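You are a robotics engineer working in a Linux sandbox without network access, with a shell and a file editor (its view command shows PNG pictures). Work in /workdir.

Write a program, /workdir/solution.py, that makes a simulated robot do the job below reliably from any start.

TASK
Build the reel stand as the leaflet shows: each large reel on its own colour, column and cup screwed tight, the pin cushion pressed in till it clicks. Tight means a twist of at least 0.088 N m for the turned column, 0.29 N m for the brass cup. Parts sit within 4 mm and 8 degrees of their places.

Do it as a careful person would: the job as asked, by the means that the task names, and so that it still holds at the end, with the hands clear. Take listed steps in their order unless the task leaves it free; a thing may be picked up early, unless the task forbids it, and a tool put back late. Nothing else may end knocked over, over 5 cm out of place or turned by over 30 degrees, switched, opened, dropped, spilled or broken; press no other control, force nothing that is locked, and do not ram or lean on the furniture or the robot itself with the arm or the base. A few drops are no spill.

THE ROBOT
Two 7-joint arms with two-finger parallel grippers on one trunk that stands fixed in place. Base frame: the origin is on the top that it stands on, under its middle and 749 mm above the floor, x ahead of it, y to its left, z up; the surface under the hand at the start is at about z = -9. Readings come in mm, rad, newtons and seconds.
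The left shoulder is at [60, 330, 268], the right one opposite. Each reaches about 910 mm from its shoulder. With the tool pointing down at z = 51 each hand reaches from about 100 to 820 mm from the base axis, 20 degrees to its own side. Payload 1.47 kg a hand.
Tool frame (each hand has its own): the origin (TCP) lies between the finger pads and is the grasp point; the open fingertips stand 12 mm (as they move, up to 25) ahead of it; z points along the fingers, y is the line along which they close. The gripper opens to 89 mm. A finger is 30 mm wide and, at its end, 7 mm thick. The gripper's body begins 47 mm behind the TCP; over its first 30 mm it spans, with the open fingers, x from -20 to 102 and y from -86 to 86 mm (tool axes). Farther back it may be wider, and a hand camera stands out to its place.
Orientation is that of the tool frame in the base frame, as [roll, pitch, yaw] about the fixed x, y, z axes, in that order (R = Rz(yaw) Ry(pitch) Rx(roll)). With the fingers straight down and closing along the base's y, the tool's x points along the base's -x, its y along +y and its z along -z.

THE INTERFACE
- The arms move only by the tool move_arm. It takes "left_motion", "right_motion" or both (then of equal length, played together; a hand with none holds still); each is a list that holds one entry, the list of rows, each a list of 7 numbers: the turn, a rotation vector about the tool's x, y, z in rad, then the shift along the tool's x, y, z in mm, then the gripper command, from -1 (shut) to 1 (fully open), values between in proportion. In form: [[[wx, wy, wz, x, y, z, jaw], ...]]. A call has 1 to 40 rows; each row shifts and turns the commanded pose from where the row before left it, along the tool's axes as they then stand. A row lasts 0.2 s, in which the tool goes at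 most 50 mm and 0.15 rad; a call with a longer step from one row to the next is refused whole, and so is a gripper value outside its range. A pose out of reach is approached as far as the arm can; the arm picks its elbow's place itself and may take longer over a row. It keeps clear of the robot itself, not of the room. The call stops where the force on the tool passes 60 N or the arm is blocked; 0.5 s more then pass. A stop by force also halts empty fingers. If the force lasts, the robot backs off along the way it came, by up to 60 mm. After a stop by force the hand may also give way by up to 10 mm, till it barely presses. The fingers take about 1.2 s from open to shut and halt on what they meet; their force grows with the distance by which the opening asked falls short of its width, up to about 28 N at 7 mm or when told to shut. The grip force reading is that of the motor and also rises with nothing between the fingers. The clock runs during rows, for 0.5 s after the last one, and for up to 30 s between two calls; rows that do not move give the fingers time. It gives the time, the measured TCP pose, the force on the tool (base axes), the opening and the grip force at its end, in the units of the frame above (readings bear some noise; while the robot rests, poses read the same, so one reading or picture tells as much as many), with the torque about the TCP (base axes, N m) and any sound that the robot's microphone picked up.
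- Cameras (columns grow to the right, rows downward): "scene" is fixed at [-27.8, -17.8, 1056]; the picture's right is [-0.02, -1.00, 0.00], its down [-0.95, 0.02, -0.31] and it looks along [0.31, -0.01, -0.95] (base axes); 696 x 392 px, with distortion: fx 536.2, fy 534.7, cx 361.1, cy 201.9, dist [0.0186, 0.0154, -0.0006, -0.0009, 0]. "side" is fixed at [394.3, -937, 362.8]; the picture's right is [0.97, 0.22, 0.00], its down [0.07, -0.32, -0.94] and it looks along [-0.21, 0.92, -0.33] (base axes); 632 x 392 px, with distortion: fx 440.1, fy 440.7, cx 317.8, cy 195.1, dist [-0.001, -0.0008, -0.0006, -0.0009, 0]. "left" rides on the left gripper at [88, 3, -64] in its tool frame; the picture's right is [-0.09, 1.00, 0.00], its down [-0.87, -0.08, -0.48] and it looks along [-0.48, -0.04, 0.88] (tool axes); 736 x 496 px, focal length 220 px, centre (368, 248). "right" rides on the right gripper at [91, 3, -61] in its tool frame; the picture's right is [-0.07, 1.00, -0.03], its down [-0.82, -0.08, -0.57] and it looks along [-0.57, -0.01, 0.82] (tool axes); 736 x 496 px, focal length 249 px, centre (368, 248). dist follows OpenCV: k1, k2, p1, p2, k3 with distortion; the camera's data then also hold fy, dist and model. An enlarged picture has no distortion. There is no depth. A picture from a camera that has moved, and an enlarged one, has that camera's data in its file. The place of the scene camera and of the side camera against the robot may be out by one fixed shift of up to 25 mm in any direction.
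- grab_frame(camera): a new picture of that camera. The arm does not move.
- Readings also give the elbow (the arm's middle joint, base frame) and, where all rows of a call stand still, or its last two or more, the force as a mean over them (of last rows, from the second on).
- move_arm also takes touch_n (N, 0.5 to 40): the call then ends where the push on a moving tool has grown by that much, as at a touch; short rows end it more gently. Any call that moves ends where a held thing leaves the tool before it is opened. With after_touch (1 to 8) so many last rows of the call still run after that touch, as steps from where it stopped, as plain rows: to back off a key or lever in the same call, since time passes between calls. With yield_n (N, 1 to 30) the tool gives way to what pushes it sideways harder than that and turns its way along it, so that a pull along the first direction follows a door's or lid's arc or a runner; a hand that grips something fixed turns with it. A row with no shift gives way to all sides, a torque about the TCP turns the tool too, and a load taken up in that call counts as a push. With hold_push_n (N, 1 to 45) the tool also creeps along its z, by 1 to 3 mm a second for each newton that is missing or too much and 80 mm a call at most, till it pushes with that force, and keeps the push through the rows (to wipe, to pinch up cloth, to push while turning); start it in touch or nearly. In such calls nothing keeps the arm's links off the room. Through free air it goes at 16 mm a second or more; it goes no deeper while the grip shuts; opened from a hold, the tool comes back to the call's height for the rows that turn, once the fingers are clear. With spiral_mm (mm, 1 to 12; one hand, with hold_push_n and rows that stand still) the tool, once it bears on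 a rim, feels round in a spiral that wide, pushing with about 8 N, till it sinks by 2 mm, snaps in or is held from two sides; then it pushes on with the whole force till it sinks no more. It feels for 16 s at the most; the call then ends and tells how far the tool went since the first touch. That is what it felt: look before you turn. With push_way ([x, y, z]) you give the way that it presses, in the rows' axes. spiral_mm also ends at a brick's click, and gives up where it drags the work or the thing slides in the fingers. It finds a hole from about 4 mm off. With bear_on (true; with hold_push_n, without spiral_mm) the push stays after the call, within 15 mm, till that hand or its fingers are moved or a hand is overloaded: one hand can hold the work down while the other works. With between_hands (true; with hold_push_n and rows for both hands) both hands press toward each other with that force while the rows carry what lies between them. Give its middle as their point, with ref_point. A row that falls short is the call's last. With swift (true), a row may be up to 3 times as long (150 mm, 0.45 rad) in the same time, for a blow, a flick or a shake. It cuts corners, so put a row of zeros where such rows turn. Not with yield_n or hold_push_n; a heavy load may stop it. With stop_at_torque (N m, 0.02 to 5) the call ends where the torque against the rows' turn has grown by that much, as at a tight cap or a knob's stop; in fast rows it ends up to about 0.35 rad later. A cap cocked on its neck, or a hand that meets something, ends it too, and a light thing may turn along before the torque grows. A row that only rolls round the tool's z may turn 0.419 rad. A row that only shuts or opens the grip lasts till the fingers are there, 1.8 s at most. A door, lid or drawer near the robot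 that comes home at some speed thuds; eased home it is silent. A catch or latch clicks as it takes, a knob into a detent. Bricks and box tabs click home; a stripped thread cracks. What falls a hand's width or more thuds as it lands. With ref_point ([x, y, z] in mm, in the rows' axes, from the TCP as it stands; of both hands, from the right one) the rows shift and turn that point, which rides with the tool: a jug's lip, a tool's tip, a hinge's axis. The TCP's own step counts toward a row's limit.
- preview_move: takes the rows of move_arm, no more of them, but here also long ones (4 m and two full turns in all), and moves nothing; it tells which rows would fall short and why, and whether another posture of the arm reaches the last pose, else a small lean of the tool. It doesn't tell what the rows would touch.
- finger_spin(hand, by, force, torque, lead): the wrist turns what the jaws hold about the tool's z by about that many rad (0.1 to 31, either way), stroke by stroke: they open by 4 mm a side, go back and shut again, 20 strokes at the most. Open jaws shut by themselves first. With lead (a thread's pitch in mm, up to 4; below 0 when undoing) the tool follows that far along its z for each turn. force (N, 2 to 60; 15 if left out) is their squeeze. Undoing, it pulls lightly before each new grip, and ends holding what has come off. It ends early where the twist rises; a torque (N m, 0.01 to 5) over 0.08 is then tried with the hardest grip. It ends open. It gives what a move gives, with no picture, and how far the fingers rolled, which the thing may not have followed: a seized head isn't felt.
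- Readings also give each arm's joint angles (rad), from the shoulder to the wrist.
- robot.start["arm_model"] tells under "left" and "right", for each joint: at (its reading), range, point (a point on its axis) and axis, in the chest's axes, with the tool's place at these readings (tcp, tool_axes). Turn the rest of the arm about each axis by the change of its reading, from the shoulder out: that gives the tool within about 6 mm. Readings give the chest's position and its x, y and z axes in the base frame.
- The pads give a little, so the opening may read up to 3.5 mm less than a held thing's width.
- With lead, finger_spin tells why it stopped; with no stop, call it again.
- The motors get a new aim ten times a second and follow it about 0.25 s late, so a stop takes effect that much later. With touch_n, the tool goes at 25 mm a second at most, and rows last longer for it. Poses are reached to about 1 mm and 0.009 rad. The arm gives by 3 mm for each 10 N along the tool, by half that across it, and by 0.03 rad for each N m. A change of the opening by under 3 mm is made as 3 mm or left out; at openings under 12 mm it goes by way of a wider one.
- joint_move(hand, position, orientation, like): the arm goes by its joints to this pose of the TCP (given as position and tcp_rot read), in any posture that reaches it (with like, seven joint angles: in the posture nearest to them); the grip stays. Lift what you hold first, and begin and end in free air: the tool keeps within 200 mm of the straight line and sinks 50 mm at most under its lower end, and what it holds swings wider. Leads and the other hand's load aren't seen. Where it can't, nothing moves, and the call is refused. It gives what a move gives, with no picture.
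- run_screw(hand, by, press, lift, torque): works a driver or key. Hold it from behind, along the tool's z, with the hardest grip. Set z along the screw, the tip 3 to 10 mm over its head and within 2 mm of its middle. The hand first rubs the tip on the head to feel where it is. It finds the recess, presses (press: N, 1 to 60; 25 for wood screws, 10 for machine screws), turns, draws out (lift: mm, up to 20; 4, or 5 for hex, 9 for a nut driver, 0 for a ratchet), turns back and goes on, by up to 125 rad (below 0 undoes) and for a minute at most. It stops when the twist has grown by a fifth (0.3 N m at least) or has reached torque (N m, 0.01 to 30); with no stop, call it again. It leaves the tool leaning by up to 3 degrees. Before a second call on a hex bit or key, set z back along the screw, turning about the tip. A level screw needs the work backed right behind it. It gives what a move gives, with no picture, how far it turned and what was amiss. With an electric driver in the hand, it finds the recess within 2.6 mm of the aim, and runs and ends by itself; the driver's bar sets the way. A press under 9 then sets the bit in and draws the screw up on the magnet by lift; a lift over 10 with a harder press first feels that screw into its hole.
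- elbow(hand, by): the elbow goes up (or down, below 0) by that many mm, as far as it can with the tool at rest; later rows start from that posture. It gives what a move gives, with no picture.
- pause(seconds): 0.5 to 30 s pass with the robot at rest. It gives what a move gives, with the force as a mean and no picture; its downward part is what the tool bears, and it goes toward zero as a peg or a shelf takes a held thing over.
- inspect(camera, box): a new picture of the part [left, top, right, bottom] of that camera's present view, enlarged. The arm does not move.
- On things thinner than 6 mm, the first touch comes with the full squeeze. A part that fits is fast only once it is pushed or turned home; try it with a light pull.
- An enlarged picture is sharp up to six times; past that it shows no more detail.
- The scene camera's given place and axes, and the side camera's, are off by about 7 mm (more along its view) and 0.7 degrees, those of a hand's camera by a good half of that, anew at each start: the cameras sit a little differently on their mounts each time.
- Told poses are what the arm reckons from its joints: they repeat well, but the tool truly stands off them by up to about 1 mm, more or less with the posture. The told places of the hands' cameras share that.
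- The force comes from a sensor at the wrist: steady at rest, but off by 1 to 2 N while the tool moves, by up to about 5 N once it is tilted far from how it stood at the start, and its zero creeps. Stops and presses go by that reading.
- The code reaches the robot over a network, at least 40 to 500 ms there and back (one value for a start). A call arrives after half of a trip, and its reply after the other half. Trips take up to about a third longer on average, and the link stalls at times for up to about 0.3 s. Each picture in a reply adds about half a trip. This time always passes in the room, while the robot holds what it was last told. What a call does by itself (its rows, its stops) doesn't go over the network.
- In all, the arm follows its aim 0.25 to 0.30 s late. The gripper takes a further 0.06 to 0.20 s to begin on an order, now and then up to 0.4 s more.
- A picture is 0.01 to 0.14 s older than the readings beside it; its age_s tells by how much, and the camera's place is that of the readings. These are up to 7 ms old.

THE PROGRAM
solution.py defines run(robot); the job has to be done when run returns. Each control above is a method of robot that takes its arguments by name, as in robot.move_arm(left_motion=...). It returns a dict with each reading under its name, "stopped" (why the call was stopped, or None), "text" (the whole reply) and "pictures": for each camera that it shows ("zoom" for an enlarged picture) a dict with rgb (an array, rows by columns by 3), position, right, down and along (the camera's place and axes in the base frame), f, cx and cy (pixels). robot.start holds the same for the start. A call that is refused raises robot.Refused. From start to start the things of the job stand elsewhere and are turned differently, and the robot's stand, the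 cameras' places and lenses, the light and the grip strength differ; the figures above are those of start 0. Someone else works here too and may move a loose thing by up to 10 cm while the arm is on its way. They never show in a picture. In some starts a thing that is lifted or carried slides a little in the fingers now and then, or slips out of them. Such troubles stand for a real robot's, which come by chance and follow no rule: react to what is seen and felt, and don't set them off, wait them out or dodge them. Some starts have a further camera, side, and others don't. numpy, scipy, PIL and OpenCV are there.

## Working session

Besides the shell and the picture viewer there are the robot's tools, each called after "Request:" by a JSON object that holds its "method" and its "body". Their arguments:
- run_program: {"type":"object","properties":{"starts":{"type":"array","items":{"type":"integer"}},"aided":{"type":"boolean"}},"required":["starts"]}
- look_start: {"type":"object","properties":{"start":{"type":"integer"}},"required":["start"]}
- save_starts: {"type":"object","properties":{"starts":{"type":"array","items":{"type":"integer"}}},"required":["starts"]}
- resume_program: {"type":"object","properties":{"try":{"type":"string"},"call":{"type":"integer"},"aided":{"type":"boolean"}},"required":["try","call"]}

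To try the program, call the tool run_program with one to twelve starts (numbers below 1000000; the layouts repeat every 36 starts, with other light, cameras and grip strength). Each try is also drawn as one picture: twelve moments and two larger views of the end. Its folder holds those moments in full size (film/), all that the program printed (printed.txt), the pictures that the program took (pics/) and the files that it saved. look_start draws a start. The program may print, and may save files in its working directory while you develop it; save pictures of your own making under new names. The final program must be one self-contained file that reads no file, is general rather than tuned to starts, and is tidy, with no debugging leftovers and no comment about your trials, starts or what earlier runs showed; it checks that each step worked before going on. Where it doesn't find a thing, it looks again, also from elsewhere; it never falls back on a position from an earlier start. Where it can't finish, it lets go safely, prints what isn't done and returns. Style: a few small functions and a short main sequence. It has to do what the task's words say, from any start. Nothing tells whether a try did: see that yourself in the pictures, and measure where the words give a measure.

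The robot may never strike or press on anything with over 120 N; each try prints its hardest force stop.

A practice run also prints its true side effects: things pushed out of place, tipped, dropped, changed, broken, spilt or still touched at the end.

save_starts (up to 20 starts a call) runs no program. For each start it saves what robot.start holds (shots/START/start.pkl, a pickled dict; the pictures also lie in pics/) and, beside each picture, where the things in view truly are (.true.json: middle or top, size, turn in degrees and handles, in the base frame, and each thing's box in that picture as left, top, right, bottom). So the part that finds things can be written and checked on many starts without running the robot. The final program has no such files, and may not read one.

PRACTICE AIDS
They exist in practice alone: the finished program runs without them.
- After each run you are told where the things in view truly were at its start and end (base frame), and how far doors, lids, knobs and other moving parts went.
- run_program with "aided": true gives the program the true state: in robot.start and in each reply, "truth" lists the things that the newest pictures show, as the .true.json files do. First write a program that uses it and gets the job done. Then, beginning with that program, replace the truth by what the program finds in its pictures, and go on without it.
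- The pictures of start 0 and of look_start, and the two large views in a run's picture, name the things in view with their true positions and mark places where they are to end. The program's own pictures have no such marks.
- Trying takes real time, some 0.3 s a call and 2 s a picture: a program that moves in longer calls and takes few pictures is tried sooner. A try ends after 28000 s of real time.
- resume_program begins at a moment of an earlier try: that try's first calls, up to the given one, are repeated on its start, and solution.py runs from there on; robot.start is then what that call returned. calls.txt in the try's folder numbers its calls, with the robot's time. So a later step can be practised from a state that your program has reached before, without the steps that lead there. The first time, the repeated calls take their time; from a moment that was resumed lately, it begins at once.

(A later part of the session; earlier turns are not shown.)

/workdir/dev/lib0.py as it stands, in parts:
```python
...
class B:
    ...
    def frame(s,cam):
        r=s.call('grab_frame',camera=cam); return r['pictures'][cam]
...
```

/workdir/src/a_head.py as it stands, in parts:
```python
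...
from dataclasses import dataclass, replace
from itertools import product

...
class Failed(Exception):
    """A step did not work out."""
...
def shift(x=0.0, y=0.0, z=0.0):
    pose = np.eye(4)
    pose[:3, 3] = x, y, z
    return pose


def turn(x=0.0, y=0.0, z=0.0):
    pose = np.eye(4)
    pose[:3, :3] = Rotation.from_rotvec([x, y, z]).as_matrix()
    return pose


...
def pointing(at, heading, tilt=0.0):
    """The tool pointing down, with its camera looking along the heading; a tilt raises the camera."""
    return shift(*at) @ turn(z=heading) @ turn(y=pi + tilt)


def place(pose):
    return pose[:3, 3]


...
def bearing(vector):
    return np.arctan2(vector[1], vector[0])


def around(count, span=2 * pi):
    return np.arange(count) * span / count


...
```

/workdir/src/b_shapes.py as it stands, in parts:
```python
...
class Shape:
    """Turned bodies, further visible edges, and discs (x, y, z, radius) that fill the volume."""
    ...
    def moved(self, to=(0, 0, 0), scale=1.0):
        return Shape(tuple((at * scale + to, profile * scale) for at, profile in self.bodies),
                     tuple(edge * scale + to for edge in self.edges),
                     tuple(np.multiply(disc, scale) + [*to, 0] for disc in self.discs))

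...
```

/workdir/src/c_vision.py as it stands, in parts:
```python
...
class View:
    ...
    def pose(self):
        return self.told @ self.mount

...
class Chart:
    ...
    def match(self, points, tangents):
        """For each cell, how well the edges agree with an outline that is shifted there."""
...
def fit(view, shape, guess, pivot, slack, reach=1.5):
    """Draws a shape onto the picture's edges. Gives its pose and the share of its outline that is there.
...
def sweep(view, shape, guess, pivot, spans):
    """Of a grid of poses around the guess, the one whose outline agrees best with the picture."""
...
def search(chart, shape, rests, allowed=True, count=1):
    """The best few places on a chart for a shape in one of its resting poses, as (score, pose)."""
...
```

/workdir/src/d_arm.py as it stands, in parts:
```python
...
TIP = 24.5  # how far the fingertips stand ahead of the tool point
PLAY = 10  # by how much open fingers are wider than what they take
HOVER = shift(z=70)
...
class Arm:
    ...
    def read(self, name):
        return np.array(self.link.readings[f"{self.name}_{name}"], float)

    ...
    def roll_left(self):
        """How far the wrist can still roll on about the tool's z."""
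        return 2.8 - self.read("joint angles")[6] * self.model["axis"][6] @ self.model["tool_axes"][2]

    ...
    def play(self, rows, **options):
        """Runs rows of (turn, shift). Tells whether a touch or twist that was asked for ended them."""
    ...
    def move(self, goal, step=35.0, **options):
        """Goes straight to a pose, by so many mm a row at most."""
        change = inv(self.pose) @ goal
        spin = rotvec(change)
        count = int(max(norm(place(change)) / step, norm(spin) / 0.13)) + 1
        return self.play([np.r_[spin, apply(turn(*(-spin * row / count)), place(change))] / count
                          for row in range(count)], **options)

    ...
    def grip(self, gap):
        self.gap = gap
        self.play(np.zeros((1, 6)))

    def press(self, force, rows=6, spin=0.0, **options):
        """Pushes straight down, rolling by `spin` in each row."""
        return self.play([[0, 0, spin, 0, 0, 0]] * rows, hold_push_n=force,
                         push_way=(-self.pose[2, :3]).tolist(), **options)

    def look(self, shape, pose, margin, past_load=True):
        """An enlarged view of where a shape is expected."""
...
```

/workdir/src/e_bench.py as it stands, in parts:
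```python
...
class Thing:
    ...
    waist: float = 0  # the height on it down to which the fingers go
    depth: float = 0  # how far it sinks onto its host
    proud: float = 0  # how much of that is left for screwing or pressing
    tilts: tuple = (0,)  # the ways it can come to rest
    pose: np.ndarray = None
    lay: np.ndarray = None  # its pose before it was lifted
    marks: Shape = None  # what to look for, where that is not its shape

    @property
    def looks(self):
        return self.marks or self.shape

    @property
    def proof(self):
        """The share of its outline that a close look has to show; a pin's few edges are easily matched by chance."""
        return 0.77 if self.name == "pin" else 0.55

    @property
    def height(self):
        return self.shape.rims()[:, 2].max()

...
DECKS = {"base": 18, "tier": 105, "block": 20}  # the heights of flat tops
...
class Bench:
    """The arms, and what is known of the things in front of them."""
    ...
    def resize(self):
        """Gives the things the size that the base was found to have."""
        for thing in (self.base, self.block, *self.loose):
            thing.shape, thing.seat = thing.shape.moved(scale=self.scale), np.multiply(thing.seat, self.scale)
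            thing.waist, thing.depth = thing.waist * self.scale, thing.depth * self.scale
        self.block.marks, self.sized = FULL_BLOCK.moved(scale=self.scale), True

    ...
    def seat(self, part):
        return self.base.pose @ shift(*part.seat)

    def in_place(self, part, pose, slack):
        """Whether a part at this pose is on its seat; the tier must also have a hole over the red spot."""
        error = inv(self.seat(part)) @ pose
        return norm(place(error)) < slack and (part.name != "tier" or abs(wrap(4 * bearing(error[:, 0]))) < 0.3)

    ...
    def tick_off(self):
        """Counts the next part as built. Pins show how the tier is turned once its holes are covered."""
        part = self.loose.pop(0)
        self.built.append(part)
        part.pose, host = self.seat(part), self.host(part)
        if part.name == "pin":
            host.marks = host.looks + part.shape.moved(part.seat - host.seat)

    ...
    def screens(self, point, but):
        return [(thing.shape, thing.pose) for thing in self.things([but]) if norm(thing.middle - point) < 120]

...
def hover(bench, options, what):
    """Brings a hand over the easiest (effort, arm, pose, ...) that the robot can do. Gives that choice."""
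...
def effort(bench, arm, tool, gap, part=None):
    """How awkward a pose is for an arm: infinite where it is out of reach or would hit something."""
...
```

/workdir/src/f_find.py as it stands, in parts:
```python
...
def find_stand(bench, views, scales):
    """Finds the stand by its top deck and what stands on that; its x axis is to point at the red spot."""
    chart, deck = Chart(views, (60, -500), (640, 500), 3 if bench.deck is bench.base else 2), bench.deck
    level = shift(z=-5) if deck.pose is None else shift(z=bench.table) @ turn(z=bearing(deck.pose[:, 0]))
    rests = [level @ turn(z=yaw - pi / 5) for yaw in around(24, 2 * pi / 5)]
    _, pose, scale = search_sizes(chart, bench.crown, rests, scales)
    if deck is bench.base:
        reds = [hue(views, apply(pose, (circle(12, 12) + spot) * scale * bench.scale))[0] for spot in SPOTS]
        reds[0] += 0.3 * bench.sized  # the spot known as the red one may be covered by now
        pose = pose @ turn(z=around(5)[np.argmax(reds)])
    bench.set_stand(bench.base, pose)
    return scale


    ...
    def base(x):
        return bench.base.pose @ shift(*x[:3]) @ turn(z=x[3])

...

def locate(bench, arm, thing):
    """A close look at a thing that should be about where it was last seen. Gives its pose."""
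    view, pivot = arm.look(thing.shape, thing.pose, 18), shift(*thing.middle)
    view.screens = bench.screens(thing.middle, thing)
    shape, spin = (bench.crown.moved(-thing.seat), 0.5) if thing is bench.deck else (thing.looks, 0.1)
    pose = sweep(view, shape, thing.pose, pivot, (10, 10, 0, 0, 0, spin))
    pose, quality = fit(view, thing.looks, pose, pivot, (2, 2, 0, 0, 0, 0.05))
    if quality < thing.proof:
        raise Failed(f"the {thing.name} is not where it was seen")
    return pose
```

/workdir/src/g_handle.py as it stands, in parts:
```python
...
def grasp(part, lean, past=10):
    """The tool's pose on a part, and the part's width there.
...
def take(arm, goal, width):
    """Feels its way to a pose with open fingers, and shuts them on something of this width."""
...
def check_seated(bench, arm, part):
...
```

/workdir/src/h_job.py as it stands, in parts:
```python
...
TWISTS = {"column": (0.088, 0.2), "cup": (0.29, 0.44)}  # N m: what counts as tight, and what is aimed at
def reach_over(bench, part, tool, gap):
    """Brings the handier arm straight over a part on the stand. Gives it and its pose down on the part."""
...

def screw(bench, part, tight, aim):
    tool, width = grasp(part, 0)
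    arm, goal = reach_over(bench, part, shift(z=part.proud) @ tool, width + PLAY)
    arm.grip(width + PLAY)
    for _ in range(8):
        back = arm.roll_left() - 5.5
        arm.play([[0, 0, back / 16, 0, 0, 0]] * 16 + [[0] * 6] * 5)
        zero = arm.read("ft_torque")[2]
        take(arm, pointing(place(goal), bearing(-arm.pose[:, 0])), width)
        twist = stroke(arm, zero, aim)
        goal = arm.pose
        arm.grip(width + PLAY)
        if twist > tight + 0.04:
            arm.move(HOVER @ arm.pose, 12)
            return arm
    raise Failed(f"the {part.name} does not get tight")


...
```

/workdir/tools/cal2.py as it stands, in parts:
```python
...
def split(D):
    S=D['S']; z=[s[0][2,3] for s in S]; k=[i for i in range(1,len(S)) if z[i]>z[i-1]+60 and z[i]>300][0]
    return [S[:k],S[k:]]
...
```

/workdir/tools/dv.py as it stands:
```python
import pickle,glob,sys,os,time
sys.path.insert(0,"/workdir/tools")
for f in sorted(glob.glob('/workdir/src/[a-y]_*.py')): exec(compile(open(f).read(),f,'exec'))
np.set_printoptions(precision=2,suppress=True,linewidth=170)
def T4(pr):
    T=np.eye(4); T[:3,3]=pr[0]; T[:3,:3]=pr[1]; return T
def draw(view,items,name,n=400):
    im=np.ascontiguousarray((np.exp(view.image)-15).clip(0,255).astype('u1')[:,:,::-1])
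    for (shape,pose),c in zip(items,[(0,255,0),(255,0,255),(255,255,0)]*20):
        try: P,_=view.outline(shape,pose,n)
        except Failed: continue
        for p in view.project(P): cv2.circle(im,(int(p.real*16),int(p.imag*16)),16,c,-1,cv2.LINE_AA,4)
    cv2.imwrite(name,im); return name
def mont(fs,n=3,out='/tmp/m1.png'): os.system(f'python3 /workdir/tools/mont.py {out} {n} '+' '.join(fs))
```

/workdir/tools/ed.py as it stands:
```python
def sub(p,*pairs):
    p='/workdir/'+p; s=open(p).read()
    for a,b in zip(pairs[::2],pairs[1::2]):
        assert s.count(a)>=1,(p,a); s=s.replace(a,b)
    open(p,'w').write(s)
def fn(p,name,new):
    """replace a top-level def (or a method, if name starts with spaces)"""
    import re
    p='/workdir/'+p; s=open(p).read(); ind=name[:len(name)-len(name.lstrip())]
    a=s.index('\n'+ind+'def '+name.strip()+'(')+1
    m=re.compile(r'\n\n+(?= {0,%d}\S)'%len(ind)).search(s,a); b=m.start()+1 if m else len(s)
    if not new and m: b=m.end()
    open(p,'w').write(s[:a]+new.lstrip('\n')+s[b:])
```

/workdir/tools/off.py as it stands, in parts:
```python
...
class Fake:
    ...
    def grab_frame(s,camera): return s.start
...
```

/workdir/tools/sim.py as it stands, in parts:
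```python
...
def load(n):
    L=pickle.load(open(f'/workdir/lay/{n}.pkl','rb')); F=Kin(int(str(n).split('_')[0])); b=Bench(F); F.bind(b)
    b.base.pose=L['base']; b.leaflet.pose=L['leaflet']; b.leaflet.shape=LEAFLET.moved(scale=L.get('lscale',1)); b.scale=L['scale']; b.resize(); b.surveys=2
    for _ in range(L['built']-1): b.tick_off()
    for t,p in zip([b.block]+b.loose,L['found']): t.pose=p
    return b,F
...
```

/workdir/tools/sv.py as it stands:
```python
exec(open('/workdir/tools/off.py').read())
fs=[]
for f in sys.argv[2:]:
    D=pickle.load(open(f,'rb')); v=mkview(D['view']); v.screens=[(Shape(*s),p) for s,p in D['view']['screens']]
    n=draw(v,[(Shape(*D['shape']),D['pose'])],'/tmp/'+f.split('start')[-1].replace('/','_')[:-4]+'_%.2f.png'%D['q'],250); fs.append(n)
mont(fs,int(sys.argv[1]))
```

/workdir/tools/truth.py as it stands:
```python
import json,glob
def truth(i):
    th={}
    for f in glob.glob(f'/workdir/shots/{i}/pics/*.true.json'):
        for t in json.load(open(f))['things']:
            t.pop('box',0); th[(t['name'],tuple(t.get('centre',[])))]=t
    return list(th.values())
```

```bash
cd /workdir; cat > dev/re302.py <<'EOF'

def run(robot):
    bench = Bench(robot); arm = bench.arms[1]
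    def T(tag):
        t = robot.grab_frame(camera='right')['truth'] + robot.grab_frame(camera='left')['truth']
        t = {x['name'].split()[-1]: x for x in t}
        print(tag, arm.read('position'), arm.read('tcp_rot'), arm.read('joint angles')[6], arm.read('force'), arm.read('opening'), bench.link.readings['stopped'], [l for l in bench.link.told[-1].split('\n') if 'heard' in l], '|', '; '.join(f"{n} {x['centre']} y{x['yaw']} t{x['tilt']}" for n, x in t.items() if n in ('base', 'tier', 'cup')))
    T('start'); width = 45; goal = arm.pose
    arm.grip(width + PLAY)
    back = arm.roll_left() - 5.5
    arm.play([[0, 0, back / 16, 0, 0, 0]] * 16 + [[0] * 6] * 5); T('back')
    goal = pointing(place(goal), bearing(-arm.pose[:, 0]))
    arm.grip(width + PLAY); T('grip')
    for step in (5, 2):
        arm.move(goal, step, touch_n=5); T('move')
    arm.grip(0); T('shut')
    robot.pause(seconds=1); T('pause')
EOF
tools/mk dev/re302.py
```

```text
1446 /workdir/solution.py
```

Request:
{"method": "resume_program", "body": {"try": "043_start302", "call": 535, "aided": true}}

```text
start 302: the program ran to its end; ended at 946 s after 23 calls; force stops 0; side effects: rs cup is still touched; picture: runs/047_start302/film.png
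truly, at the start (base frame, mm): reel stand base middle [289.0, -27.0, 21.0], turned -101.0 degrees; large red reel middle [158.0, 91.0, 16.0], turned -169.0 degrees; large yellow reel middle [425.0, -140.0, 16.0], turned -100.0 degrees; large green reel middle [440.0, 294.0, 16.0], turned -111.0 degrees; large blue reel middle [385.0, -386.0, 16.0], turned -171.0 degrees; large pink reel middle [429.0, 56.0, 16.0], turned 121.0 degrees; upper tier middle [203.0, -220.0, 8.0], turned -28.0 degrees; brass pin middle [370.0, -195.0, 21.0], turned -11.0 degrees; small white reel middle [366.0, 368.0, 9.0], turned -87.0 degrees; brass pin middle [380.0, -230.0, 21.0], turned 10.0 degrees; small white reel middle [368.0, 204.0, 9.0], turned 133.0 degrees; brass pin middle [391.0, -265.0, 21.0], turned -130.0 degrees; small white reel middle [495.0, 216.0, 9.0], turned -65.0 degrees; brass pin middle [402.0, -300.0, 21.0], turned -27.0 degrees; small white reel middle [448.0, -385.0, 9.0], turned 90.0 degrees; turned column middle [217.0, 229.0, 9.0], turned -137.0 degrees
truly, at the end (base frame, mm): reel stand base middle [288.0, -28.0, 21.0], turned -101.0 degrees; large red reel middle [228.0, -15.0, 34.0], turned 165.0 degrees; large yellow reel middle [259.0, -81.0, 34.0], turned -112.0 degrees; large green reel middle [331.0, -72.0, 34.0], turned -137.0 degrees; large blue reel middle [344.0, -1.0, 34.0], turned -131.0 degrees; large pink reel middle [281.0, 34.0, 34.0], turned 148.0 degrees; upper tier middle [288.0, -28.0, 100.0], turned -11.0 degrees; brass pin middle [370.0, -195.0, 21.0], turned -11.0 degrees; small white reel middle [366.0, 368.0, 9.0], turned -87.0 degrees; brass pin middle [380.0, -230.0, 21.0], turned 10.0 degrees; small white reel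 middle [368.0, 204.0, 9.0], turned 133.0 degrees; brass pin middle [391.0, -265.0, 21.0], turned -130.0 degrees; small white reel middle [495.0, 216.0, 9.0], turned -65.0 degrees; brass pin middle [402.0, -300.0, 21.0], turned -27.0 degrees; small white reel middle [448.0, -385.0, 9.0], turned 90.0 degrees; turned column middle [288.0, -28.0, 68.0], turned 147.0 degrees
start [288.4 -27.8 155.4] [ 3.141  0.004 -1.962] 2.604 [-1.4 -0.9  9.4] 44.0 None [] | base [288.0, -28.0, 21.0] y-101.0 t0; tier [288.0, -28.0, 100.0] y-11.0 t0
back [287.6 -28.5 152.4] [ 3.136  0.005 -2.951] -2.457 [ 0.3 -0.4 -0.3] 55.2 None [] | base [288.0, -28.0, 21.0] y-101.0 t0; tier [288.0, -28.0, 100.0] y-11.0 t0
grip [287.6 -28.5 152.4] [ 3.136  0.005 -2.951] -2.457 [ 0.4 -0.5 -0.3] 55.2 None [] | base [288.0, -28.0, 21.0] y-101.0 t0; tier [288.0, -28.0, 100.0] y-11.0 t0
move [289.  -28.2 155.5] [-3.14   0.    -2.951] -2.457 [ 0.4 -0.4  0. ] 55.2 None [] | base [288.0, -28.0, 21.0] y-101.0 t0; tier [288.0, -28.0, 100.0] y-11.0 t0
move [287.9 -27.7 155.3] [-3.14   0.    -2.951] -2.454 [ 0.5 -0.4 -0.1] 55.2 None [] | base [288.0, -28.0, 21.0] y-101.0 t0; tier [288.0, -28.0, 100.0] y-11.0 t0
shut [288.  -27.8 155.4] [-3.14   0.    -2.951] -2.456 [ 0.3 -0.3  0.2] 44.5 None [] | base [288.0, -28.0, 21.0] y-101.0 t0; tier [288.0, -28.0, 100.0] y-11.0 t0
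pause [288.  -27.8 155.4] [-3.14   0.    -2.951] -2.456 [ 0.3 -0.3  0.2] 44.5 None [] | base [288.0, -28.0, 21.0] y-101.0 t0; tier [288.0, -28.0, 100.0] y-11.0 t0
```

```bash
cd /workdir; cat > dev/re302.py <<'EOF'

def run(robot):
    bench = Bench(robot); arm = bench.arms[1]; arm.gap = 0
    def T(tag):
        t = robot.grab_frame(camera='right')['truth']
        t = {x['name'].split()[-1]: x for x in t}
        print(tag, arm.read('position'), arm.read('joint angles')[6], arm.read('force'), arm.read('ft_torque')[2], bench.link.readings['stopped'], [l for l in bench.link.told[-1].split('\n') if 'heard' in l], '|', '; '.join(f"{n} y{x['yaw']}" for n, x in t.items() if n in ('base', 'tier', 'cup', 'column')))
    T('start')
    for i in range(16):
        arm.press(8, 2, -.02); T(i)
    for i in range(5):
        arm.press(8, 2, -.15); T(i)
EOF
tools/mk dev/re302.py
```

```text
1441 /workdir/solution.py
```

Request:
{"method": "resume_program", "body": {"try": "043_start302", "call": 576, "aided": true}}

```text
start 302: the program ran to its end; ended at 1021 s after 45 calls; force stops 0; side effects: rs cup is still touched; picture: runs/048_start302/film.png
truly, at the start (base frame, mm): reel stand base middle [289.0, -27.0, 21.0], turned -101.0 degrees; large red reel middle [158.0, 91.0, 16.0], turned -169.0 degrees; large yellow reel middle [425.0, -140.0, 16.0], turned -100.0 degrees; large green reel middle [440.0, 294.0, 16.0], turned -111.0 degrees; large blue reel middle [385.0, -386.0, 16.0], turned -171.0 degrees; large pink reel middle [429.0, 56.0, 16.0], turned 121.0 degrees; upper tier middle [203.0, -220.0, 8.0], turned -28.0 degrees; brass pin middle [370.0, -195.0, 21.0], turned -11.0 degrees; small white reel middle [366.0, 368.0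, 9.0], turned -87.0 degrees; brass pin middle [380.0, -230.0, 21.0], turned 10.0 degrees; small white reel middle [368.0, 204.0, 9.0], turned 133.0 degrees; brass pin middle [391.0, -265.0, 21.0], turned -130.0 degrees; small white reel middle [495.0, 216.0, 9.0], turned -65.0 degrees; brass pin middle [402.0, -300.0, 21.0], turned -27.0 degrees; small white reel middle [448.0, -385.0, 9.0], turned 90.0 degrees; turned column middle [217.0, 229.0, 9.0], turned -137.0 degrees
truly, at the end (base frame, mm): reel stand base middle [286.0, -27.0, 21.0], turned -116.0 degrees; large red reel middle [231.0, 1.0, 34.0], turned 149.0 degrees; large yellow reel middle [243.0, -70.0, 34.0], turned -127.0 degrees; large green reel middle [314.0, -81.0, 34.0], turned -152.0 degrees; large blue reel middle [346.0, -17.0, 34.0], turned -153.0 degrees; large pink reel middle [295.0, 34.0, 34.0], turned 128.0 degrees; upper tier middle [286.0, -26.0, 100.0], turned -71.0 degrees; brass pin middle [370.0, -195.0, 21.0], turned -11.0 degrees; small white reel middle [366.0, 368.0, 9.0], turned -87.0 degrees; brass pin middle [380.0, -230.0, 21.0], turned 10.0 degrees; small white reel middle [368.0, 204.0, 9.0], turned 133.0 degrees; brass pin middle [391.0, -265.0, 21.0], turned -130.0 degrees; small white reel middle [495.0, 216.0, 9.0], turned -65.0 degrees; brass pin middle [402.0, -300.0, 21.0], turned -27.0 degrees; small white reel middle [448.0, -385.0, 9.0], turned 90.0 degrees; turned column middle [286.0, -27.0, 69.0], turned -107.0 degrees
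start [287.3 -27.1 150.9] -1.091 [-3.1 -0.8  5.5] 0.47 None [] | base y-116.0; tier y169.0; column y132.0
0 [287.5 -27.  150.9] -1.117 [-4.2 -1.   7.7] -0.1 None [] | base y-116.0; tier y170.0; column y134.0
1 [287.7 -27.  150.9] -1.152 [-3.8 -0.7  7.7] -0.1 None [] | base y-116.0; tier y172.0; column y136.0
2 [287.8 -26.9 150.9] -1.196 [-3.5 -0.5  7.9] -0.11 None [] | base y-116.0; tier y175.0; column y138.0
3 [287.8 -26.8 150.9] -1.236 [-4.3 -1.5 10.3] -0.07 None [] | base y-116.0; tier y177.0; column y141.0
4 [287.8 -26.6 150.9] -1.271 [-2.8 -2.5 10. ] -0.09 None [] | base y-116.0; tier y179.0; column y143.0
5 [287.9 -26.5 150.9] -1.309 [-1.7 -1.6  7.6] -0.09 None [] | base y-116.0; tier y-179.0; column y145.0
6 [288.2 -26.4 150.9] -1.347 [-1.8 -1.4  7.7] -0.07 None [] | base y-116.0; tier y-177.0; column y147.0
7 [288.3 -26.4 150.9] -1.386 [-1.  -1.5  7.4] -0.06 None [] | base y-116.0; tier y-175.0; column y149.0
8 [288.8 -26.4 150.9] -1.431 [-0.5  0.   8.4] -0.06 None [] | base y-116.0; tier y-172.0; column y152.0
9 [288.9 -26.3 150.9] -1.466 [-0.6 -0.3  8.5] -0.05 None [] | base y-116.0; tier y-170.0; column y154.0
10 [289.  -26.2 150.9] -1.511 [0.4 1.  6.4] -0.05 None [] | base y-116.0; tier y-167.0; column y156.0
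11 [289.2 -26.  150.9] -1.548 [-0.1 -0.1  8.7] -0.04 None [] | base y-116.0; tier y-165.0; column y158.0
12 [289.  -25.8 150.8] -1.583 [-0.1 -0.3  8.7] -0.02 None [] | base y-116.0; tier y-163.0; column y161.0
13 [289.1 -25.8 150.8] -1.621 [1.7 2.9 5.4] -0.04 None [] | base y-116.0; tier y-161.0; column y163.0
14 [289.2 -25.7 150.8] -1.66 [1.2 2.4 7.4] -0.04 None [] | base y-116.0; tier y-159.0; column y165.0
15 [289.3 -25.5 150.8] -1.698 [0.9 2.5 7.7] -0.04 None [] | base y-116.0; tier y-157.0; column y167.0
0 [290.  -24.5 150.9] -1.997 [2.8 6.1 5.8] -0.06 None [] | base y-116.0; tier y-139.0; column y-175.0
1 [290.1 -23.  150.9] -2.285 [2.5 6.5 7. ] -0.06 None [] | base y-116.0; tier y-122.0; column y-159.0
2 [289.7 -21.9 151.1] -2.573 [0.5 8.7 8.3] -0.07 None [] | base y-116.0; tier y-105.0; column y-141.0
3 [289.1 -22.7 150.9] -2.875 [-0.1  7.5  8.2] -0.06 None [] | base y-116.0; tier y-88.0; column y-124.0
4 [288.7 -23.2 151. ] -3.079 [-1.1  4.8  8.7] -0.04 None [] | base y-116.0; tier y-71.0; column y-107.0
```

```bash
cd /workdir; cat > /tmp/jolt.py <<'EOF'
import re,glob,numpy as np
n=0
for f in sorted(glob.glob('runs/0[2-4]*/log.txt')):
    L=open(f).read().split('\n'); part=None; blk=[]; any_=0
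    for l in L:
        m=re.search(r'PART (\w+)',l)
        if m: part=m.group(1); last=None
        m=re.match(r'(\d+) +[lr] p \[(.*?)\] j7 (\S+) F \[(.*?)\]',l)
        if m: blk.append((int(m.group(1)),*map(float,m.group(2).split(',')),*map(float,m.group(4).split(','))))
        elif 'stroke twist' in l and blk:
            b=np.array(blk); any_=1
            p=b[:,1:4] if last is None else np.vstack([last,b[:,1:4]])
            d=abs(np.diff(p,axis=0)).max(0) if len(p)>1 else np.zeros(3); F=np.hypot(b[:,4],b[:,5]).max()
            if d[2]>1.6 or F>8: print(f[5:-8],part,int(b[0,0]),'step',d.round(1),'F %.1f'%F)
            last=b[-1,1:4]; blk=[]
        elif 'took' in l: blk=[]
    n+=any_
print(n)
EOF
python3 /tmp/jolt.py; grep -n -B12 -A8 "FAILED in locate" runs/043_start309/log.txt | cut -c1-200;  grep -n -B22 -A8 "FAILED in insert" runs/043_start309/log.txt | cut -c1-200
```

```text
020_start145 column 150 step [0.5 0.  1.9] F 2.5
020_start156 cup 434 step [0.1 0.3 1.6] F 2.8
024_start160 cup 785 step [0.4 0.7 0.2] F 9.2
027_start200 column 300 step [0.2 0.3 3.7] F 0.4
027_start209 column 564 step [1.  1.1 0.4] F 8.5
027_start209 column 588 step [1.1 0.7 1. ] F 8.9
027_start209 column 612 step [1.4 0.4 0.2] F 8.6
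027_start209 column 636 step [1.3 0.9 0.4] F 9.4
027_start209 cup 837 step [1.  0.7 0.3] F 11.3
027_start209 cup 887 step [0.8 1.  0.4] F 11.9
027_start209 cup 956 step [1.2 0.7 0.5] F 8.0
027_start209 cup 1005 step [1.  1.3 0.5] F 11.6
027_start210 column 173 step [0.3 0.7 0.4] F 8.7
027_start210 cup 455 step [2.  1.2 0.4] F 8.7
027_start210 cup 504 step [1.  0.9 0.5] F 8.1
028_start184 column 236 step [0.8 0.7 0.4] F 8.3
028_start200 column 203 step [0.3 0.2 0.3] F 8.1
028_start200 column 232 step [0.6 0.8 0.3] F 8.3
028_start200 column 284 step [0.3 0.5 0.3] F 8.7
028_start213 column 253 step [0.1 0.2 0.1] F 8.4
028_start241 column 192 step [0.3 0.4 0.3] F 11.3
028_start241 column 221 step [1.4 1.3 0.2] F 14.9
028_start243 column 176 step [0.5 0.2 0.2] F 8.7
028_start243 column 203 step [0.6 0.9 0.5] F 9.0
028_start243 column 255 step [0.4 1.2 0.5] F 13.3
028_start243 cup 533 step [0.3 0.3 0.3] F 8.7
035_start184 cup 533 step [0.5 0.6 0.2] F 8.5
035_start184 cup 559 step [0.6 0.5 0.2] F 9.3
035_start199 column 136 step [0.2 0.1 0.2] F 8.6
035_start199 cup 588 step [0.4 0.5 0.2] F 10.1
035_start200 column 174 step [0.7 0.3 0.5] F 8.7
035_start200 column 200 step [0.3 0.7 0.2] F 8.4
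035_start227 column 188 step [0.3 0.9 0.3] F 8.3
035_start227 column 214 step [0.4 0.7 0.2] F 10.1
035_start244 column 186 step [0.2 0.4 0.2] F 8.8
035_start244 cup 650 step [0.1 0.3 0.4] F 8.1
040_start252 cup 849 step [0.4 0.4 0.2] F 9.2
040_start252 cup 878 step [0.3 0.3 0.4] F 10.8
040_start254 column 203 step [0.2 0.2 0.2] F 8.2
040_start254 column 229 step [0.4 1.1 0.3] F 9.0
040_start254 column 255 step [0.3 0.3 0.5] F 8.3
042_start249 column 182 step [0.8 0.3 0.3] F 8.0
042_start261 column 242 step [0.2 0.2 0.2] F 8.1
042_start265 column 217 step [0.4 0.2 0.2] F 8.4
042_start265 column 243 step [0.8 0.7 0.4] F 8.1
042_start265 cup 551 step [0.4 0.3 0.4] F 8.3
043_start298 column 232 step [0.1 0.3 0.7] F 8.7
043_start298 column 258 step [0.5 0.2 0.4] F 10.3
043_start298 cup 531 step [0.4 0.7 0.3] F 8.9
043_start302 cup 542 step [1.7 1.6 4.1] F 10.3
043_start303 cup 588 step [0.3 0.2 0.2] F 8.1
043_start303 cup 617 step [0.7 0.4 0.4] F 8.3
043_start310 column 222 step [0.2 0.2 0.1] F 8.5
64
154-385    seated large reel q 0.94 [-1.  -0.4  0.4  0. ] 
155-385 PART tier t 571.1 cpu 80
156-389   hover the tier right [ 310.5 -244.2   34.2] tilt 0.00 rank 0 cost 1.5 of 497 (0,)
157-390    locate tier r q 0.96 at [ 310.1 -244.7   -8.9] moved [-0.4 -0.4] -0.4
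158-394    took 28.9 of 29.7 off [ 0.2 -0.1  0.2]
159-399   hover the tier's place right [309.5 -31.6 129.5] tilt 0.01 rank 0 cost 1.0 of 4 ()
160-399    hold tier  x [0.3 1.  0. ]
161-400    locate base r q 0.64 at [312.4 -30.6  -8.9] moved [2.8 1.2] 2.3
162-403       r p [312.2, -29.5, 169.7] j7 -0.686 F [-0.4, -0.6, 0.2] Tz 0.01 o 28.9 g 28.2   touch
163-404       r p [312.7, -29.2, 169.7] j7 -0.688 F [-1.9, -0.7, 6.1] Tz 0.0 o 28.9 g 27.7  
164-405    HOLD tier q 0.94 foot [-0.3  0.3 -0.3] tilt [ 0.  -0.8 -0. ] 
165-406    hold tier  x [0.3 1.  0. ]
166:407 FAILED in locate the base is not where it was seen q 0.55
167-407 FAILED in look_at_stand the base is not where it was seen q 0.55
168-407 FAILED in insert the base is not where it was seen q 0.55
169-412   hover a free spot right [297.7 147.   33.7] tilt 0.02 rank 0 cost -67.5 of 78 ()
170-413       r p [298.7, 147.8, 34.2] j7 -0.19 F [-0.5, -0.9, 0.2] Tz 0.0 o 28.9 g 28.7   touch
171-415   done set_down
172-420   done clear_hands
173-451 survey base [309.6 -31.2 177.2] block [ 417 -207    2]; tier [299 147   6]; cup [446  13   7]; pin [ 417 -149   20]; pin [ 416 -188   20]; pin [ 416 -225   20]; pin [ 417 -263   20]; small [ 1
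174-459   hover the tier left [299.5 146.7  34.2] tilt 0.00 rank 0 cost 1.6 of 569 (0,)
146-367    locate large reel r q 0.96 at [ 456.9 -375.3   -8.9] moved [-0.8  0.3] 3.9
147-371    took 35.9 of 36.1 off [0.1 0.2 0.2]
148-377   hover the large reel's place right [292.8  29.7  55.7] tilt 0.01 rank 0 cost 1.0 of 17 ()
149-377    hold large reel  x [0.3 1.  0. ]
150-378    locate base r q 0.87 at [309.6 -31.8  -8.9] moved [0.1 0.1] 0.0
151-381       r p [293.6, 29.9, 55.6] j7 0.0 F [-0.4, -1.0, 0.9] Tz 0.0 o 35.9 g 28.1   touch
152-383    inserted [ 0.7  0.1 -0.1]
153-384    locate base r q 0.87 at [309.6 -31.9  -8.9] moved [-0.  -0.1] -0.0
154-385    seated large reel q 0.94 [-1.  -0.4  0.4  0. ] 
155-385 PART tier t 571.1 cpu 80
156-389   hover the tier right [ 310.5 -244.2   34.2] tilt 0.00 rank 0 cost 1.5 of 497 (0,)
157-390    locate tier r q 0.96 at [ 310.1 -244.7   -8.9] moved [-0.4 -0.4] -0.4
158-394    took 28.9 of 29.7 off [ 0.2 -0.1  0.2]
159-399   hover the tier's place right [309.5 -31.6 129.5] tilt 0.01 rank 0 cost 1.0 of 4 ()
160-399    hold tier  x [0.3 1.  0. ]
161-400    locate base r q 0.64 at [312.4 -30.6  -8.9] moved [2.8 1.2] 2.3
162-403       r p [312.2, -29.5, 169.7] j7 -0.686 F [-0.4, -0.6, 0.2] Tz 0.01 o 28.9 g 28.2   touch
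163-404       r p [312.7, -29.2, 169.7] j7 -0.688 F [-1.9, -0.7, 6.1] Tz 0.0 o 28.9 g 27.7  
164-405    HOLD tier q 0.94 foot [-0.3  0.3 -0.3] tilt [ 0.  -0.8 -0. ] 
165-406    hold tier  x [0.3 1.  0. ]
166-407 FAILED in locate the base is not where it was seen q 0.55
167-407 FAILED in look_at_stand the base is not where it was seen q 0.55
168:407 FAILED in insert the base is not where it was seen q 0.55
169-412   hover a free spot right [297.7 147.   33.7] tilt 0.02 rank 0 cost -67.5 of 78 ()
170-413       r p [298.7, 147.8, 34.2] j7 -0.19 F [-0.5, -0.9, 0.2] Tz 0.0 o 28.9 g 28.7   touch
171-415   done set_down
172-420   done clear_hands
173-451 survey base [309.6 -31.2 177.2] block [ 417 -207    2]; tier [299 147   6]; cup [446  13   7]; pin [ 417 -149   20]; pin [ 416 -188   20]; pin [ 416 -225   20]; pin [ 417 -263   20]; small [ 1
174-459   hover the tier left [299.5 146.7  34.2] tilt 0.00 rank 0 cost 1.6 of 569 (0,)
175-460    locate tier l q 0.95 at [299.4 147.3  -8.9] moved [-0.1  0.6] -0.2
176-464    took 28.9 of 29.7 off [-0.5  0.4 -0. ]
--
269-595       r p [309.5, -30.8, 157.2] j7 -0.651 F [-2.4, -5.4, 8.1] Tz 0.35 o 45.6 g 27.1  
270-596       r p [309.5, -30.8, 157.2] j7 -0.613 F [-1.8, -4.2, 7.5] Tz 0.44 o 45.6 g 27.2  
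271-597       r p [309.5, -30.5, 157.1] j7 -0.579 F [-1.6, -3.8, 7.0] Tz 0.48 o 45.6 g 27.6  
272-597    stroke twist 0.45999999999999996
273-599   done screw
274-600    locate tier r q 0.94 at [309.7 -30.2  86.6] moved [0.2 1.3] -1.2
275-601    seated cup q 0.95 [ 0.1 -0.2  0.4 -3. ] 
276-601 PART pin t 891.3 cpu 164
277-604   hover the pin right [ 416.6 -149.1   44.2] tilt 0.00 rank 0 cost 3.3 of 412 (0,)
278-605    locate pin r q 0.95 at [ 416.  -149.5   -3.6] moved [-0.6 -0.3] 2.8
279-609    took 7.3 of 7.2 off [-0.1  0.1 -0.4]
280-614   hover the pin's place right [263.  -27.5 138. ] tilt 0.00 rank 0 cost 1.8 of 11 ()
281-614    hold pin  x [ 1.  -0.2  0. ]
282-615    locate tier r q 0.94 at [310.  -30.1  86.6] moved [0.3 0. ] 0.2
283-618       r p [263.3, -26.4, 150.0] j7 0.791 F [-0.4, -1.0, 0.6] Tz 0.03 o 7.3 g 27.9   touch
284-619       r p [263.3, -26.3, 149.9] j7 0.789 F [-2.0, -2.1, 7.0] Tz 0.01 o 7.3 g 27.6  
285-620    HOLD pin q 0.89 foot [ 8.7  0.6 -2.4] tilt [-0.  8. -0.] 
286-621    hold pin  x [ 1.  -0.2  0. ]
287-622    locate tier r q 0.95 at [310.1 -30.2  86.6] moved [ 0.1 -0.1] -0.0
288-625       r p [261.7, -26.3, 150.4] j7 0.752 F [-0.1, -1.2, 0.6] Tz 0.01 o 7.3 g 28.0   touch
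289-626       r p [259.5, -23.6, 147.9] j7 0.759 F [-0.2, -1.5, 9.4] Tz 0.0 o 7.3 g 27.8 SPIRAL  [-2.3, 2.6, -2.4] 
290-627    HOLD pin q 0.66 foot [-0.1  0.1 -2. ] tilt [ 0. -0.  0.] 
291:628 FAILED in insert the pin does not go home q 0.66
292-634   hover a free spot right [190.6  50.8  37.6] tilt 0.14 rank 0 cost -97.9 of 66 ()
293-635       r p [191.5, 52.0, 37.8] j7 0.232 F [0.0, -0.9, 0.8] Tz 0.01 o 7.3 g 28.3   touch
294-637   done set_down
295-644   done clear_hands
296-675 survey base [309.7 -29.9 178.5] block [ 417 -207    2]; pin [ 417 -188   20]; pin [ 417 -226   20]; pin [ 416 -264   20]; pin [195  52  -5]T89; small [ 126 -171    7]; small [361 222   7]; sma
297-678   hover the pin right [ 416.7 -188.1   44.2] tilt 0.00 rank 0 cost 4.0 of 446 (0,)
298-679    locate pin r q 0.95 at [ 416.1 -187.7   -3.6] moved [-0.7  0.4] 4.2
299-683    took 7.3 of 7.2 off [-0.3 -0.1 -0.3]
```

```bash
cd /workdir; python3 tools/sv.py 3 runs/043_start309/v0400_* runs/043_start309/v0407_* runs/043_start302/v0398_* runs/043_start302/v0404_* runs/043_start302/v0579_* runs/043_start302/v0775_*; cat tools/off.py
```

```text
# offline bench from saved survey data
exec(open('/workdir/tools/dv.py').read())
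from truth import truth
KEY={'tier':'tier','block':'block','cup':'cup','large reel':'large','small reel':'small','cushion':'cushion','column':'column','pin':'brass pin'}
def mkview(d):
    v=View.__new__(View); v.__dict__.update(d); v.image=np.float32(v.image); v.screens=[]; v.fields={}; v.hand=[(Shape(*s),p) for s,p in d.get('hand',[])]; return v
def mkbench(D):
    b=Bench.__new__(Bench); b.base,b.block=Thing('base',BASE,pose=D['base']),Thing('block',BLOCK); b.leaflet=Thing('leaflet',LEAFLET,pose=D.get('leaflet')); b.feet=Thing('robot',ROBOT_FEET,pose=np.eye(4))
    b.scale=D['scale']; b.built=[b.base]; b.misses=[]; b.surveys=int(os.environ.get("SV",2)); b.loose=parts_list(); b.resize(); return b
class Fake:
    Refused=KeyError
    def __init__(s,n): s.start=pickle.load(open(f'/workdir/shots/{n%36}/start.pkl','rb'))
    def grab_frame(s,camera): return s.start
def fullbench(D,n,key='found'):
    b=Bench(Fake(n)); b.base.pose=D['base']; b.leaflet.pose=D['leaflet']; b.scale=D['scale']; b.resize(); b.surveys=2
    for _ in range(D['built']-1): b.tick_off()
    for t,p in zip([b.block]+b.loose,D[key]): t.pose=p
    return b
```

View /tmp/m1.png

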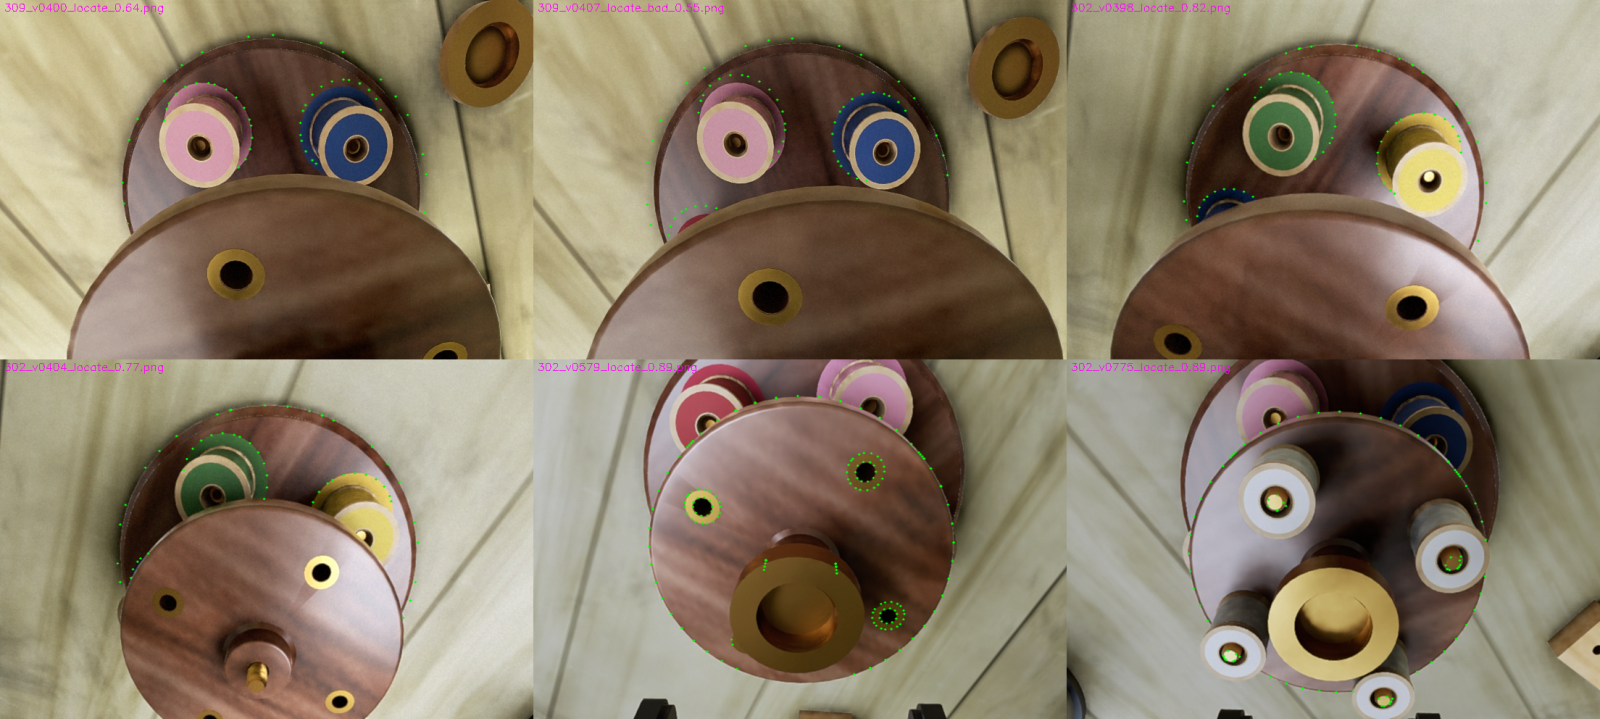

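```bash
cd /workdir; cat > /tmp/e4.py <<'EOF'
exec(open('/workdir/tools/ed.py').read())
sub('src/a_head.py', "from itertools import product", "from itertools import product, takewhile")
sub('src/e_bench.py', '''    @property
    def crown(self):
        """The shape of the top deck with all that stands on it, in the base's frame."""
        return sum((thing.shape.moved(thing.seat) for thing in self.built[self.built.index(self.deck):]), Shape())
''', '''    def crown(self, deck):
        """The shape of a deck with what stands on it below the next one, in the base's frame."""
        above = takewhile(lambda thing: thing.name not in DECKS, self.built[self.built.index(deck) + 1:])
        return sum((thing.shape.moved(thing.seat) for thing in (deck, *above)), Shape())
''')
sub('src/f_find.py', "bench.crown, rests", "bench.crown(deck), rests")
fn('src/f_find.py', 'locate', '''def locate(bench, arm, thing):
    """A close look at a thing that should be about where it was last seen. Gives its pose."""
    pose, pivot, span = thing.pose, shift(*thing.middle), 10
    view = arm.look(thing.shape, pose, 18)
    view.screens = bench.screens(thing.middle, thing)
    if thing in (bench.base, bench.deck):
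        spin = pi / 5 if thing is bench.base else pi / 4
        pose, span = sweep(view, bench.crown(thing).moved(-thing.seat), pose, pivot, (10, 10, 0, 0, 0, spin)), 4
    pose = sweep(view, thing.looks, pose, pivot, (span, span, 0, 0, 0, span / 80))
    pose, quality = fit(view, thing.looks, pose, pivot, (2, 2, 0, 0, 0, 0.05))
    if quality < thing.proof:
        raise Failed(f"the {thing.name} is not where it was seen")
    return pose
''')
fn('src/g_handle.py', 'stroke', '''def square_tier(bench):
    """Looks whether the loose tier still has a hole over the red reel; if not, shut fingers drag it round."""
    tier = bench.deck
    for _ in range(4):
        arm, _ = reach_over(bench, tier, shift(z=90), 0)
        seen = locate(bench, arm, tier)
        if bench.in_place(tier, seen, 5):
            return
        deck = np.multiply((46, 0, 15), bench.scale) + [0, 0, TIP]
        tools = [seen @ turn(z=spin + pi / 4) @ pointing(deck, way * pi / 2) for spin in around(4) for way in (-1, 1)]
        arm, tool = hover(bench, [(effort(bench, arm, tool, 0, tier), arm, tool) for tool in tools], "the tier")
        arm.grip(0)
        arm.move(shift(z=-4) @ tool, 3, touch_n=2)
        arm.press(3, 12, bearing((inv(tier.pose) @ seen)[:, 0]) / 12, ref_point=place(inv(arm.pose) @ seen).tolist())
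        arm.move(HOVER @ arm.pose, 12)
    raise Failed("the tier is not in line with the red reel")


def jolted(arm, pose):
    return abs(arm.pose[2, 3] - pose[2, 3]) > 2.5


def stroke(arm, start, zero, aim):
    """Turns the gripped part on till the wrist or the thread is at its end. Gives the most twist that it bore.

    The push keeps the base from turning along.
    """
    twists = [0.05]  # so that it begins slowly
    while arm.roll_left() > 0.2 and max(twists) < aim and not jolted(arm, start):
        force, spin = (8, 0.02) if max(twists[-2:]) > 0.04 else (4, 0.15)
        arm.press(force, 2, spin)
        twists.append(arm.read("ft_torque")[2] - zero)
        if max(twists[-6:]) < max(twists) > aim / 2:  # the pads are slipping
            break
    return max(twists)


def wind(arm, goal, width, tight, aim):
    """Turns a part on, stroke by stroke. Tells whether it got tight; a jolt ends it early."""
    arm.grip(width + PLAY)
    for _ in range(8):
        back = arm.roll_left() - 5.5
        arm.play([[0, 0, back / 16, 0, 0, 0]] * 16 + [[0] * 6] * 5)
        zero = arm.read("ft_torque")[2]
        take(arm, pointing(place(goal), bearing(-arm.pose[:, 0])), width)
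        twist = stroke(arm, goal, zero, aim)
        upset, goal = jolted(arm, goal), arm.pose
        arm.grip(width + PLAY)
        if upset or twist > tight + 0.04:
            return not upset
    return False
''')
fn('src/g_handle.py', 'screw', '''def screw(bench, part, tight, aim):
    tool, width = grasp(part, 0)
    for _ in range(3):
        if bench.built[-1].name == "tier":
            square_tier(bench)
        arm, goal = reach_over(bench, part, shift(z=part.proud) @ tool, width + PLAY)
        done = wind(arm, goal, width, tight, aim)
        arm.move(HOVER @ arm.pose, 12)
        if done:
            return arm
    raise Failed(f"the {part.name} does not get tight")
''')
EOF
python3 /tmp/e4.py; cat > dev/re302.py <<'EOF'

def run(robot):
    b = _S['bench'] = Bench(robot); D = pickle.load(open('/workdir/runs/043_start302/sv1.pkl', 'rb'))
    b.base.pose = D['base']; b.leaflet.pose = D['leaflet']; b.scale = D['scale']; b.resize(); b.surveys = 1
    b.arms[0].mount[:] = D['views'][0]['mount']; b.arms[1].mount[:] = D['views'][-1]['mount']
    for t, p in zip([b.block] + b.loose, D['found']): t.pose = p
    for _ in range(7): b.tick_off()
    cup = b.loose[0]; cup.pose = b.seat(cup); arm = b.arms[1]
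    arm.grip(55); arm.move(HOVER @ arm.pose, 12)
    check_seated(b, screw(b, cup, *TWISTS['cup']), cup)
EOF
tools/mk dev/hooks.py dev/re302.py; sed -n 1,14p runs/046_start302/calls.txt; python3 - <<'EOF'
import re,glob,numpy as np
# height change within strokes against the stroke's goal height
out=[]
for f in sorted(glob.glob('/workdir/runs/0[34]*/log.txt')):
    last=None; blk=[]
    for l in open(f):
        if 'PART' in l or 'done screw' in l: last=None
        m=re.search(r'hover the (column|cup) \w+ \[(.*?)\]',l)
        if m: last=float(m.group(2).split()[2]); first=1
        m=re.match(r'(\d+) +[lr] p \[(.*?)\]',l)
        if m: blk.append(float(m.group(2).split(',')[2]))
        elif 'stroke twist' in l and blk and last:
            out.append((round(abs(np.array(blk)-last).max(),1),first)); last=blk[-1]; blk=[]; first=0
        elif 'took' in l: blk=[]
print(len(out),[(float(a),b) for a,b in sorted(out)[-25:]])
EOF
```

```text
1531 /workdir/solution.py
1 0.2 s grab_frame
2 0.7 s grab_frame
3 2.0 s move_arm
4 3.6 s move_arm
5 4.8 s move_arm
6 5.8 s move_arm
7 8.0 s move_arm
8 12.0 s joint_move
9 13.4 s joint_move
10 14.5 s move_arm
11 15.8 s joint_move
12 17.8 s move_arm
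13 21.7 s joint_move
14 22.9 s joint_move
245 [(1.5, 1), (1.5, 1), (1.5, 1), (1.6, 0), (1.6, 0), (1.6, 1), (1.6, 1), (1.6, 1), (1.6, 1), (1.7, 0), (1.8, 0), (1.8, 0), (1.8, 0), (1.8, 0), (1.8, 0), (1.8, 1), (1.9, 0), (1.9, 0), (1.9, 0), (1.9, 0), (1.9, 1), (2.1, 1), (2.3, 0), (2.9, 0), (4.7, 0)]Traceback (most recent call last):
  File "/tmp/e4.py", line 27, in <module>
    fn('src/g_handle.py', 'stroke', '''def square_tier(bench):
    ~~^^^^^^^^^^^^^^^^^^^^^^^^^^^^^^^^^^^^^^^^^^^^^^^^^^^^^^^^
        """Looks whether the loose tier still has a hole over the red reel; if not, shut fingers drag it round."""
        ^^^^^^^^^^^^^^^^^^^^^^^^^^^^^^^^^^^^^^^^^^^^^^^^^^^^^^^^^^^^^^^^^^^^^^^^^^^^^^^^^^^^^^^^^^^^^^^^^^^^^^^^^^
    ...<48 lines>...
        return False
        ^^^^^^^^^^^^
    ''')
    ^^^^
  File "<string>", line 10, in fn
ValueError: substring not found
```

```bash
cd /workdir; cat tools/ed.py; grep -n "def stroke\|def screw\|def locate" src/*.py
```

```text
def sub(p,*pairs):
    p='/workdir/'+p; s=open(p).read()
    for a,b in zip(pairs[::2],pairs[1::2]):
        assert s.count(a)>=1,(p,a); s=s.replace(a,b)
    open(p,'w').write(s)
def fn(p,name,new):
    """replace a top-level def (or a method, if name starts with spaces)"""
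    import re
    p='/workdir/'+p; s=open(p).read(); ind=name[:len(name)-len(name.lstrip())]
    a=s.index('\n'+ind+'def '+name.strip()+'(')+1
    m=re.compile(r'\n\n+(?= {0,%d}\S)'%len(ind)).search(s,a); b=m.start()+1 if m else len(s)
    if not new and m: b=m.end()
    open(p,'w').write(s[:a]+new.lstrip('\n')+s[b:])
src/f_find.py:209:def locate(bench, arm, thing):
src/h_job.py:18:def stroke(arm, zero, aim):
src/h_job.py:31:def screw(bench, part, tight, aim):
```

```bash
cd /workdir; python3 - <<'EOF'
s=open('/tmp/e4.py').read()
s=s[:s.index("sub('src/a_head.py'")]+s[s.index("fn('src/g_handle.py', 'stroke'"):].replace('g_handle','h_job')
exec(s)
EOF
tools/mk dev/hooks.py dev/re302.py; sed -n 535,552p runs/046_start302/calls.txt
```

```text
1566 /workdir/solution.py
535 923.5 s move_arm
536 923.8 s grab_frame
537 924.3 s grab_frame
538 924.8 s grab_frame
539 926.9 s move_arm
540 927.2 s grab_frame
541 932.4 s move_arm
542 932.8 s grab_frame
543 934.0 s move_arm
544 935.1 s move_arm
545 936.2 s move_arm
546 938.4 s move_arm
547 938.7 s grab_frame
548 940.2 s move_arm
549 940.5 s grab_frame
550 941.9 s move_arm
551 942.3 s grab_frame
552 943.7 s move_arm
```

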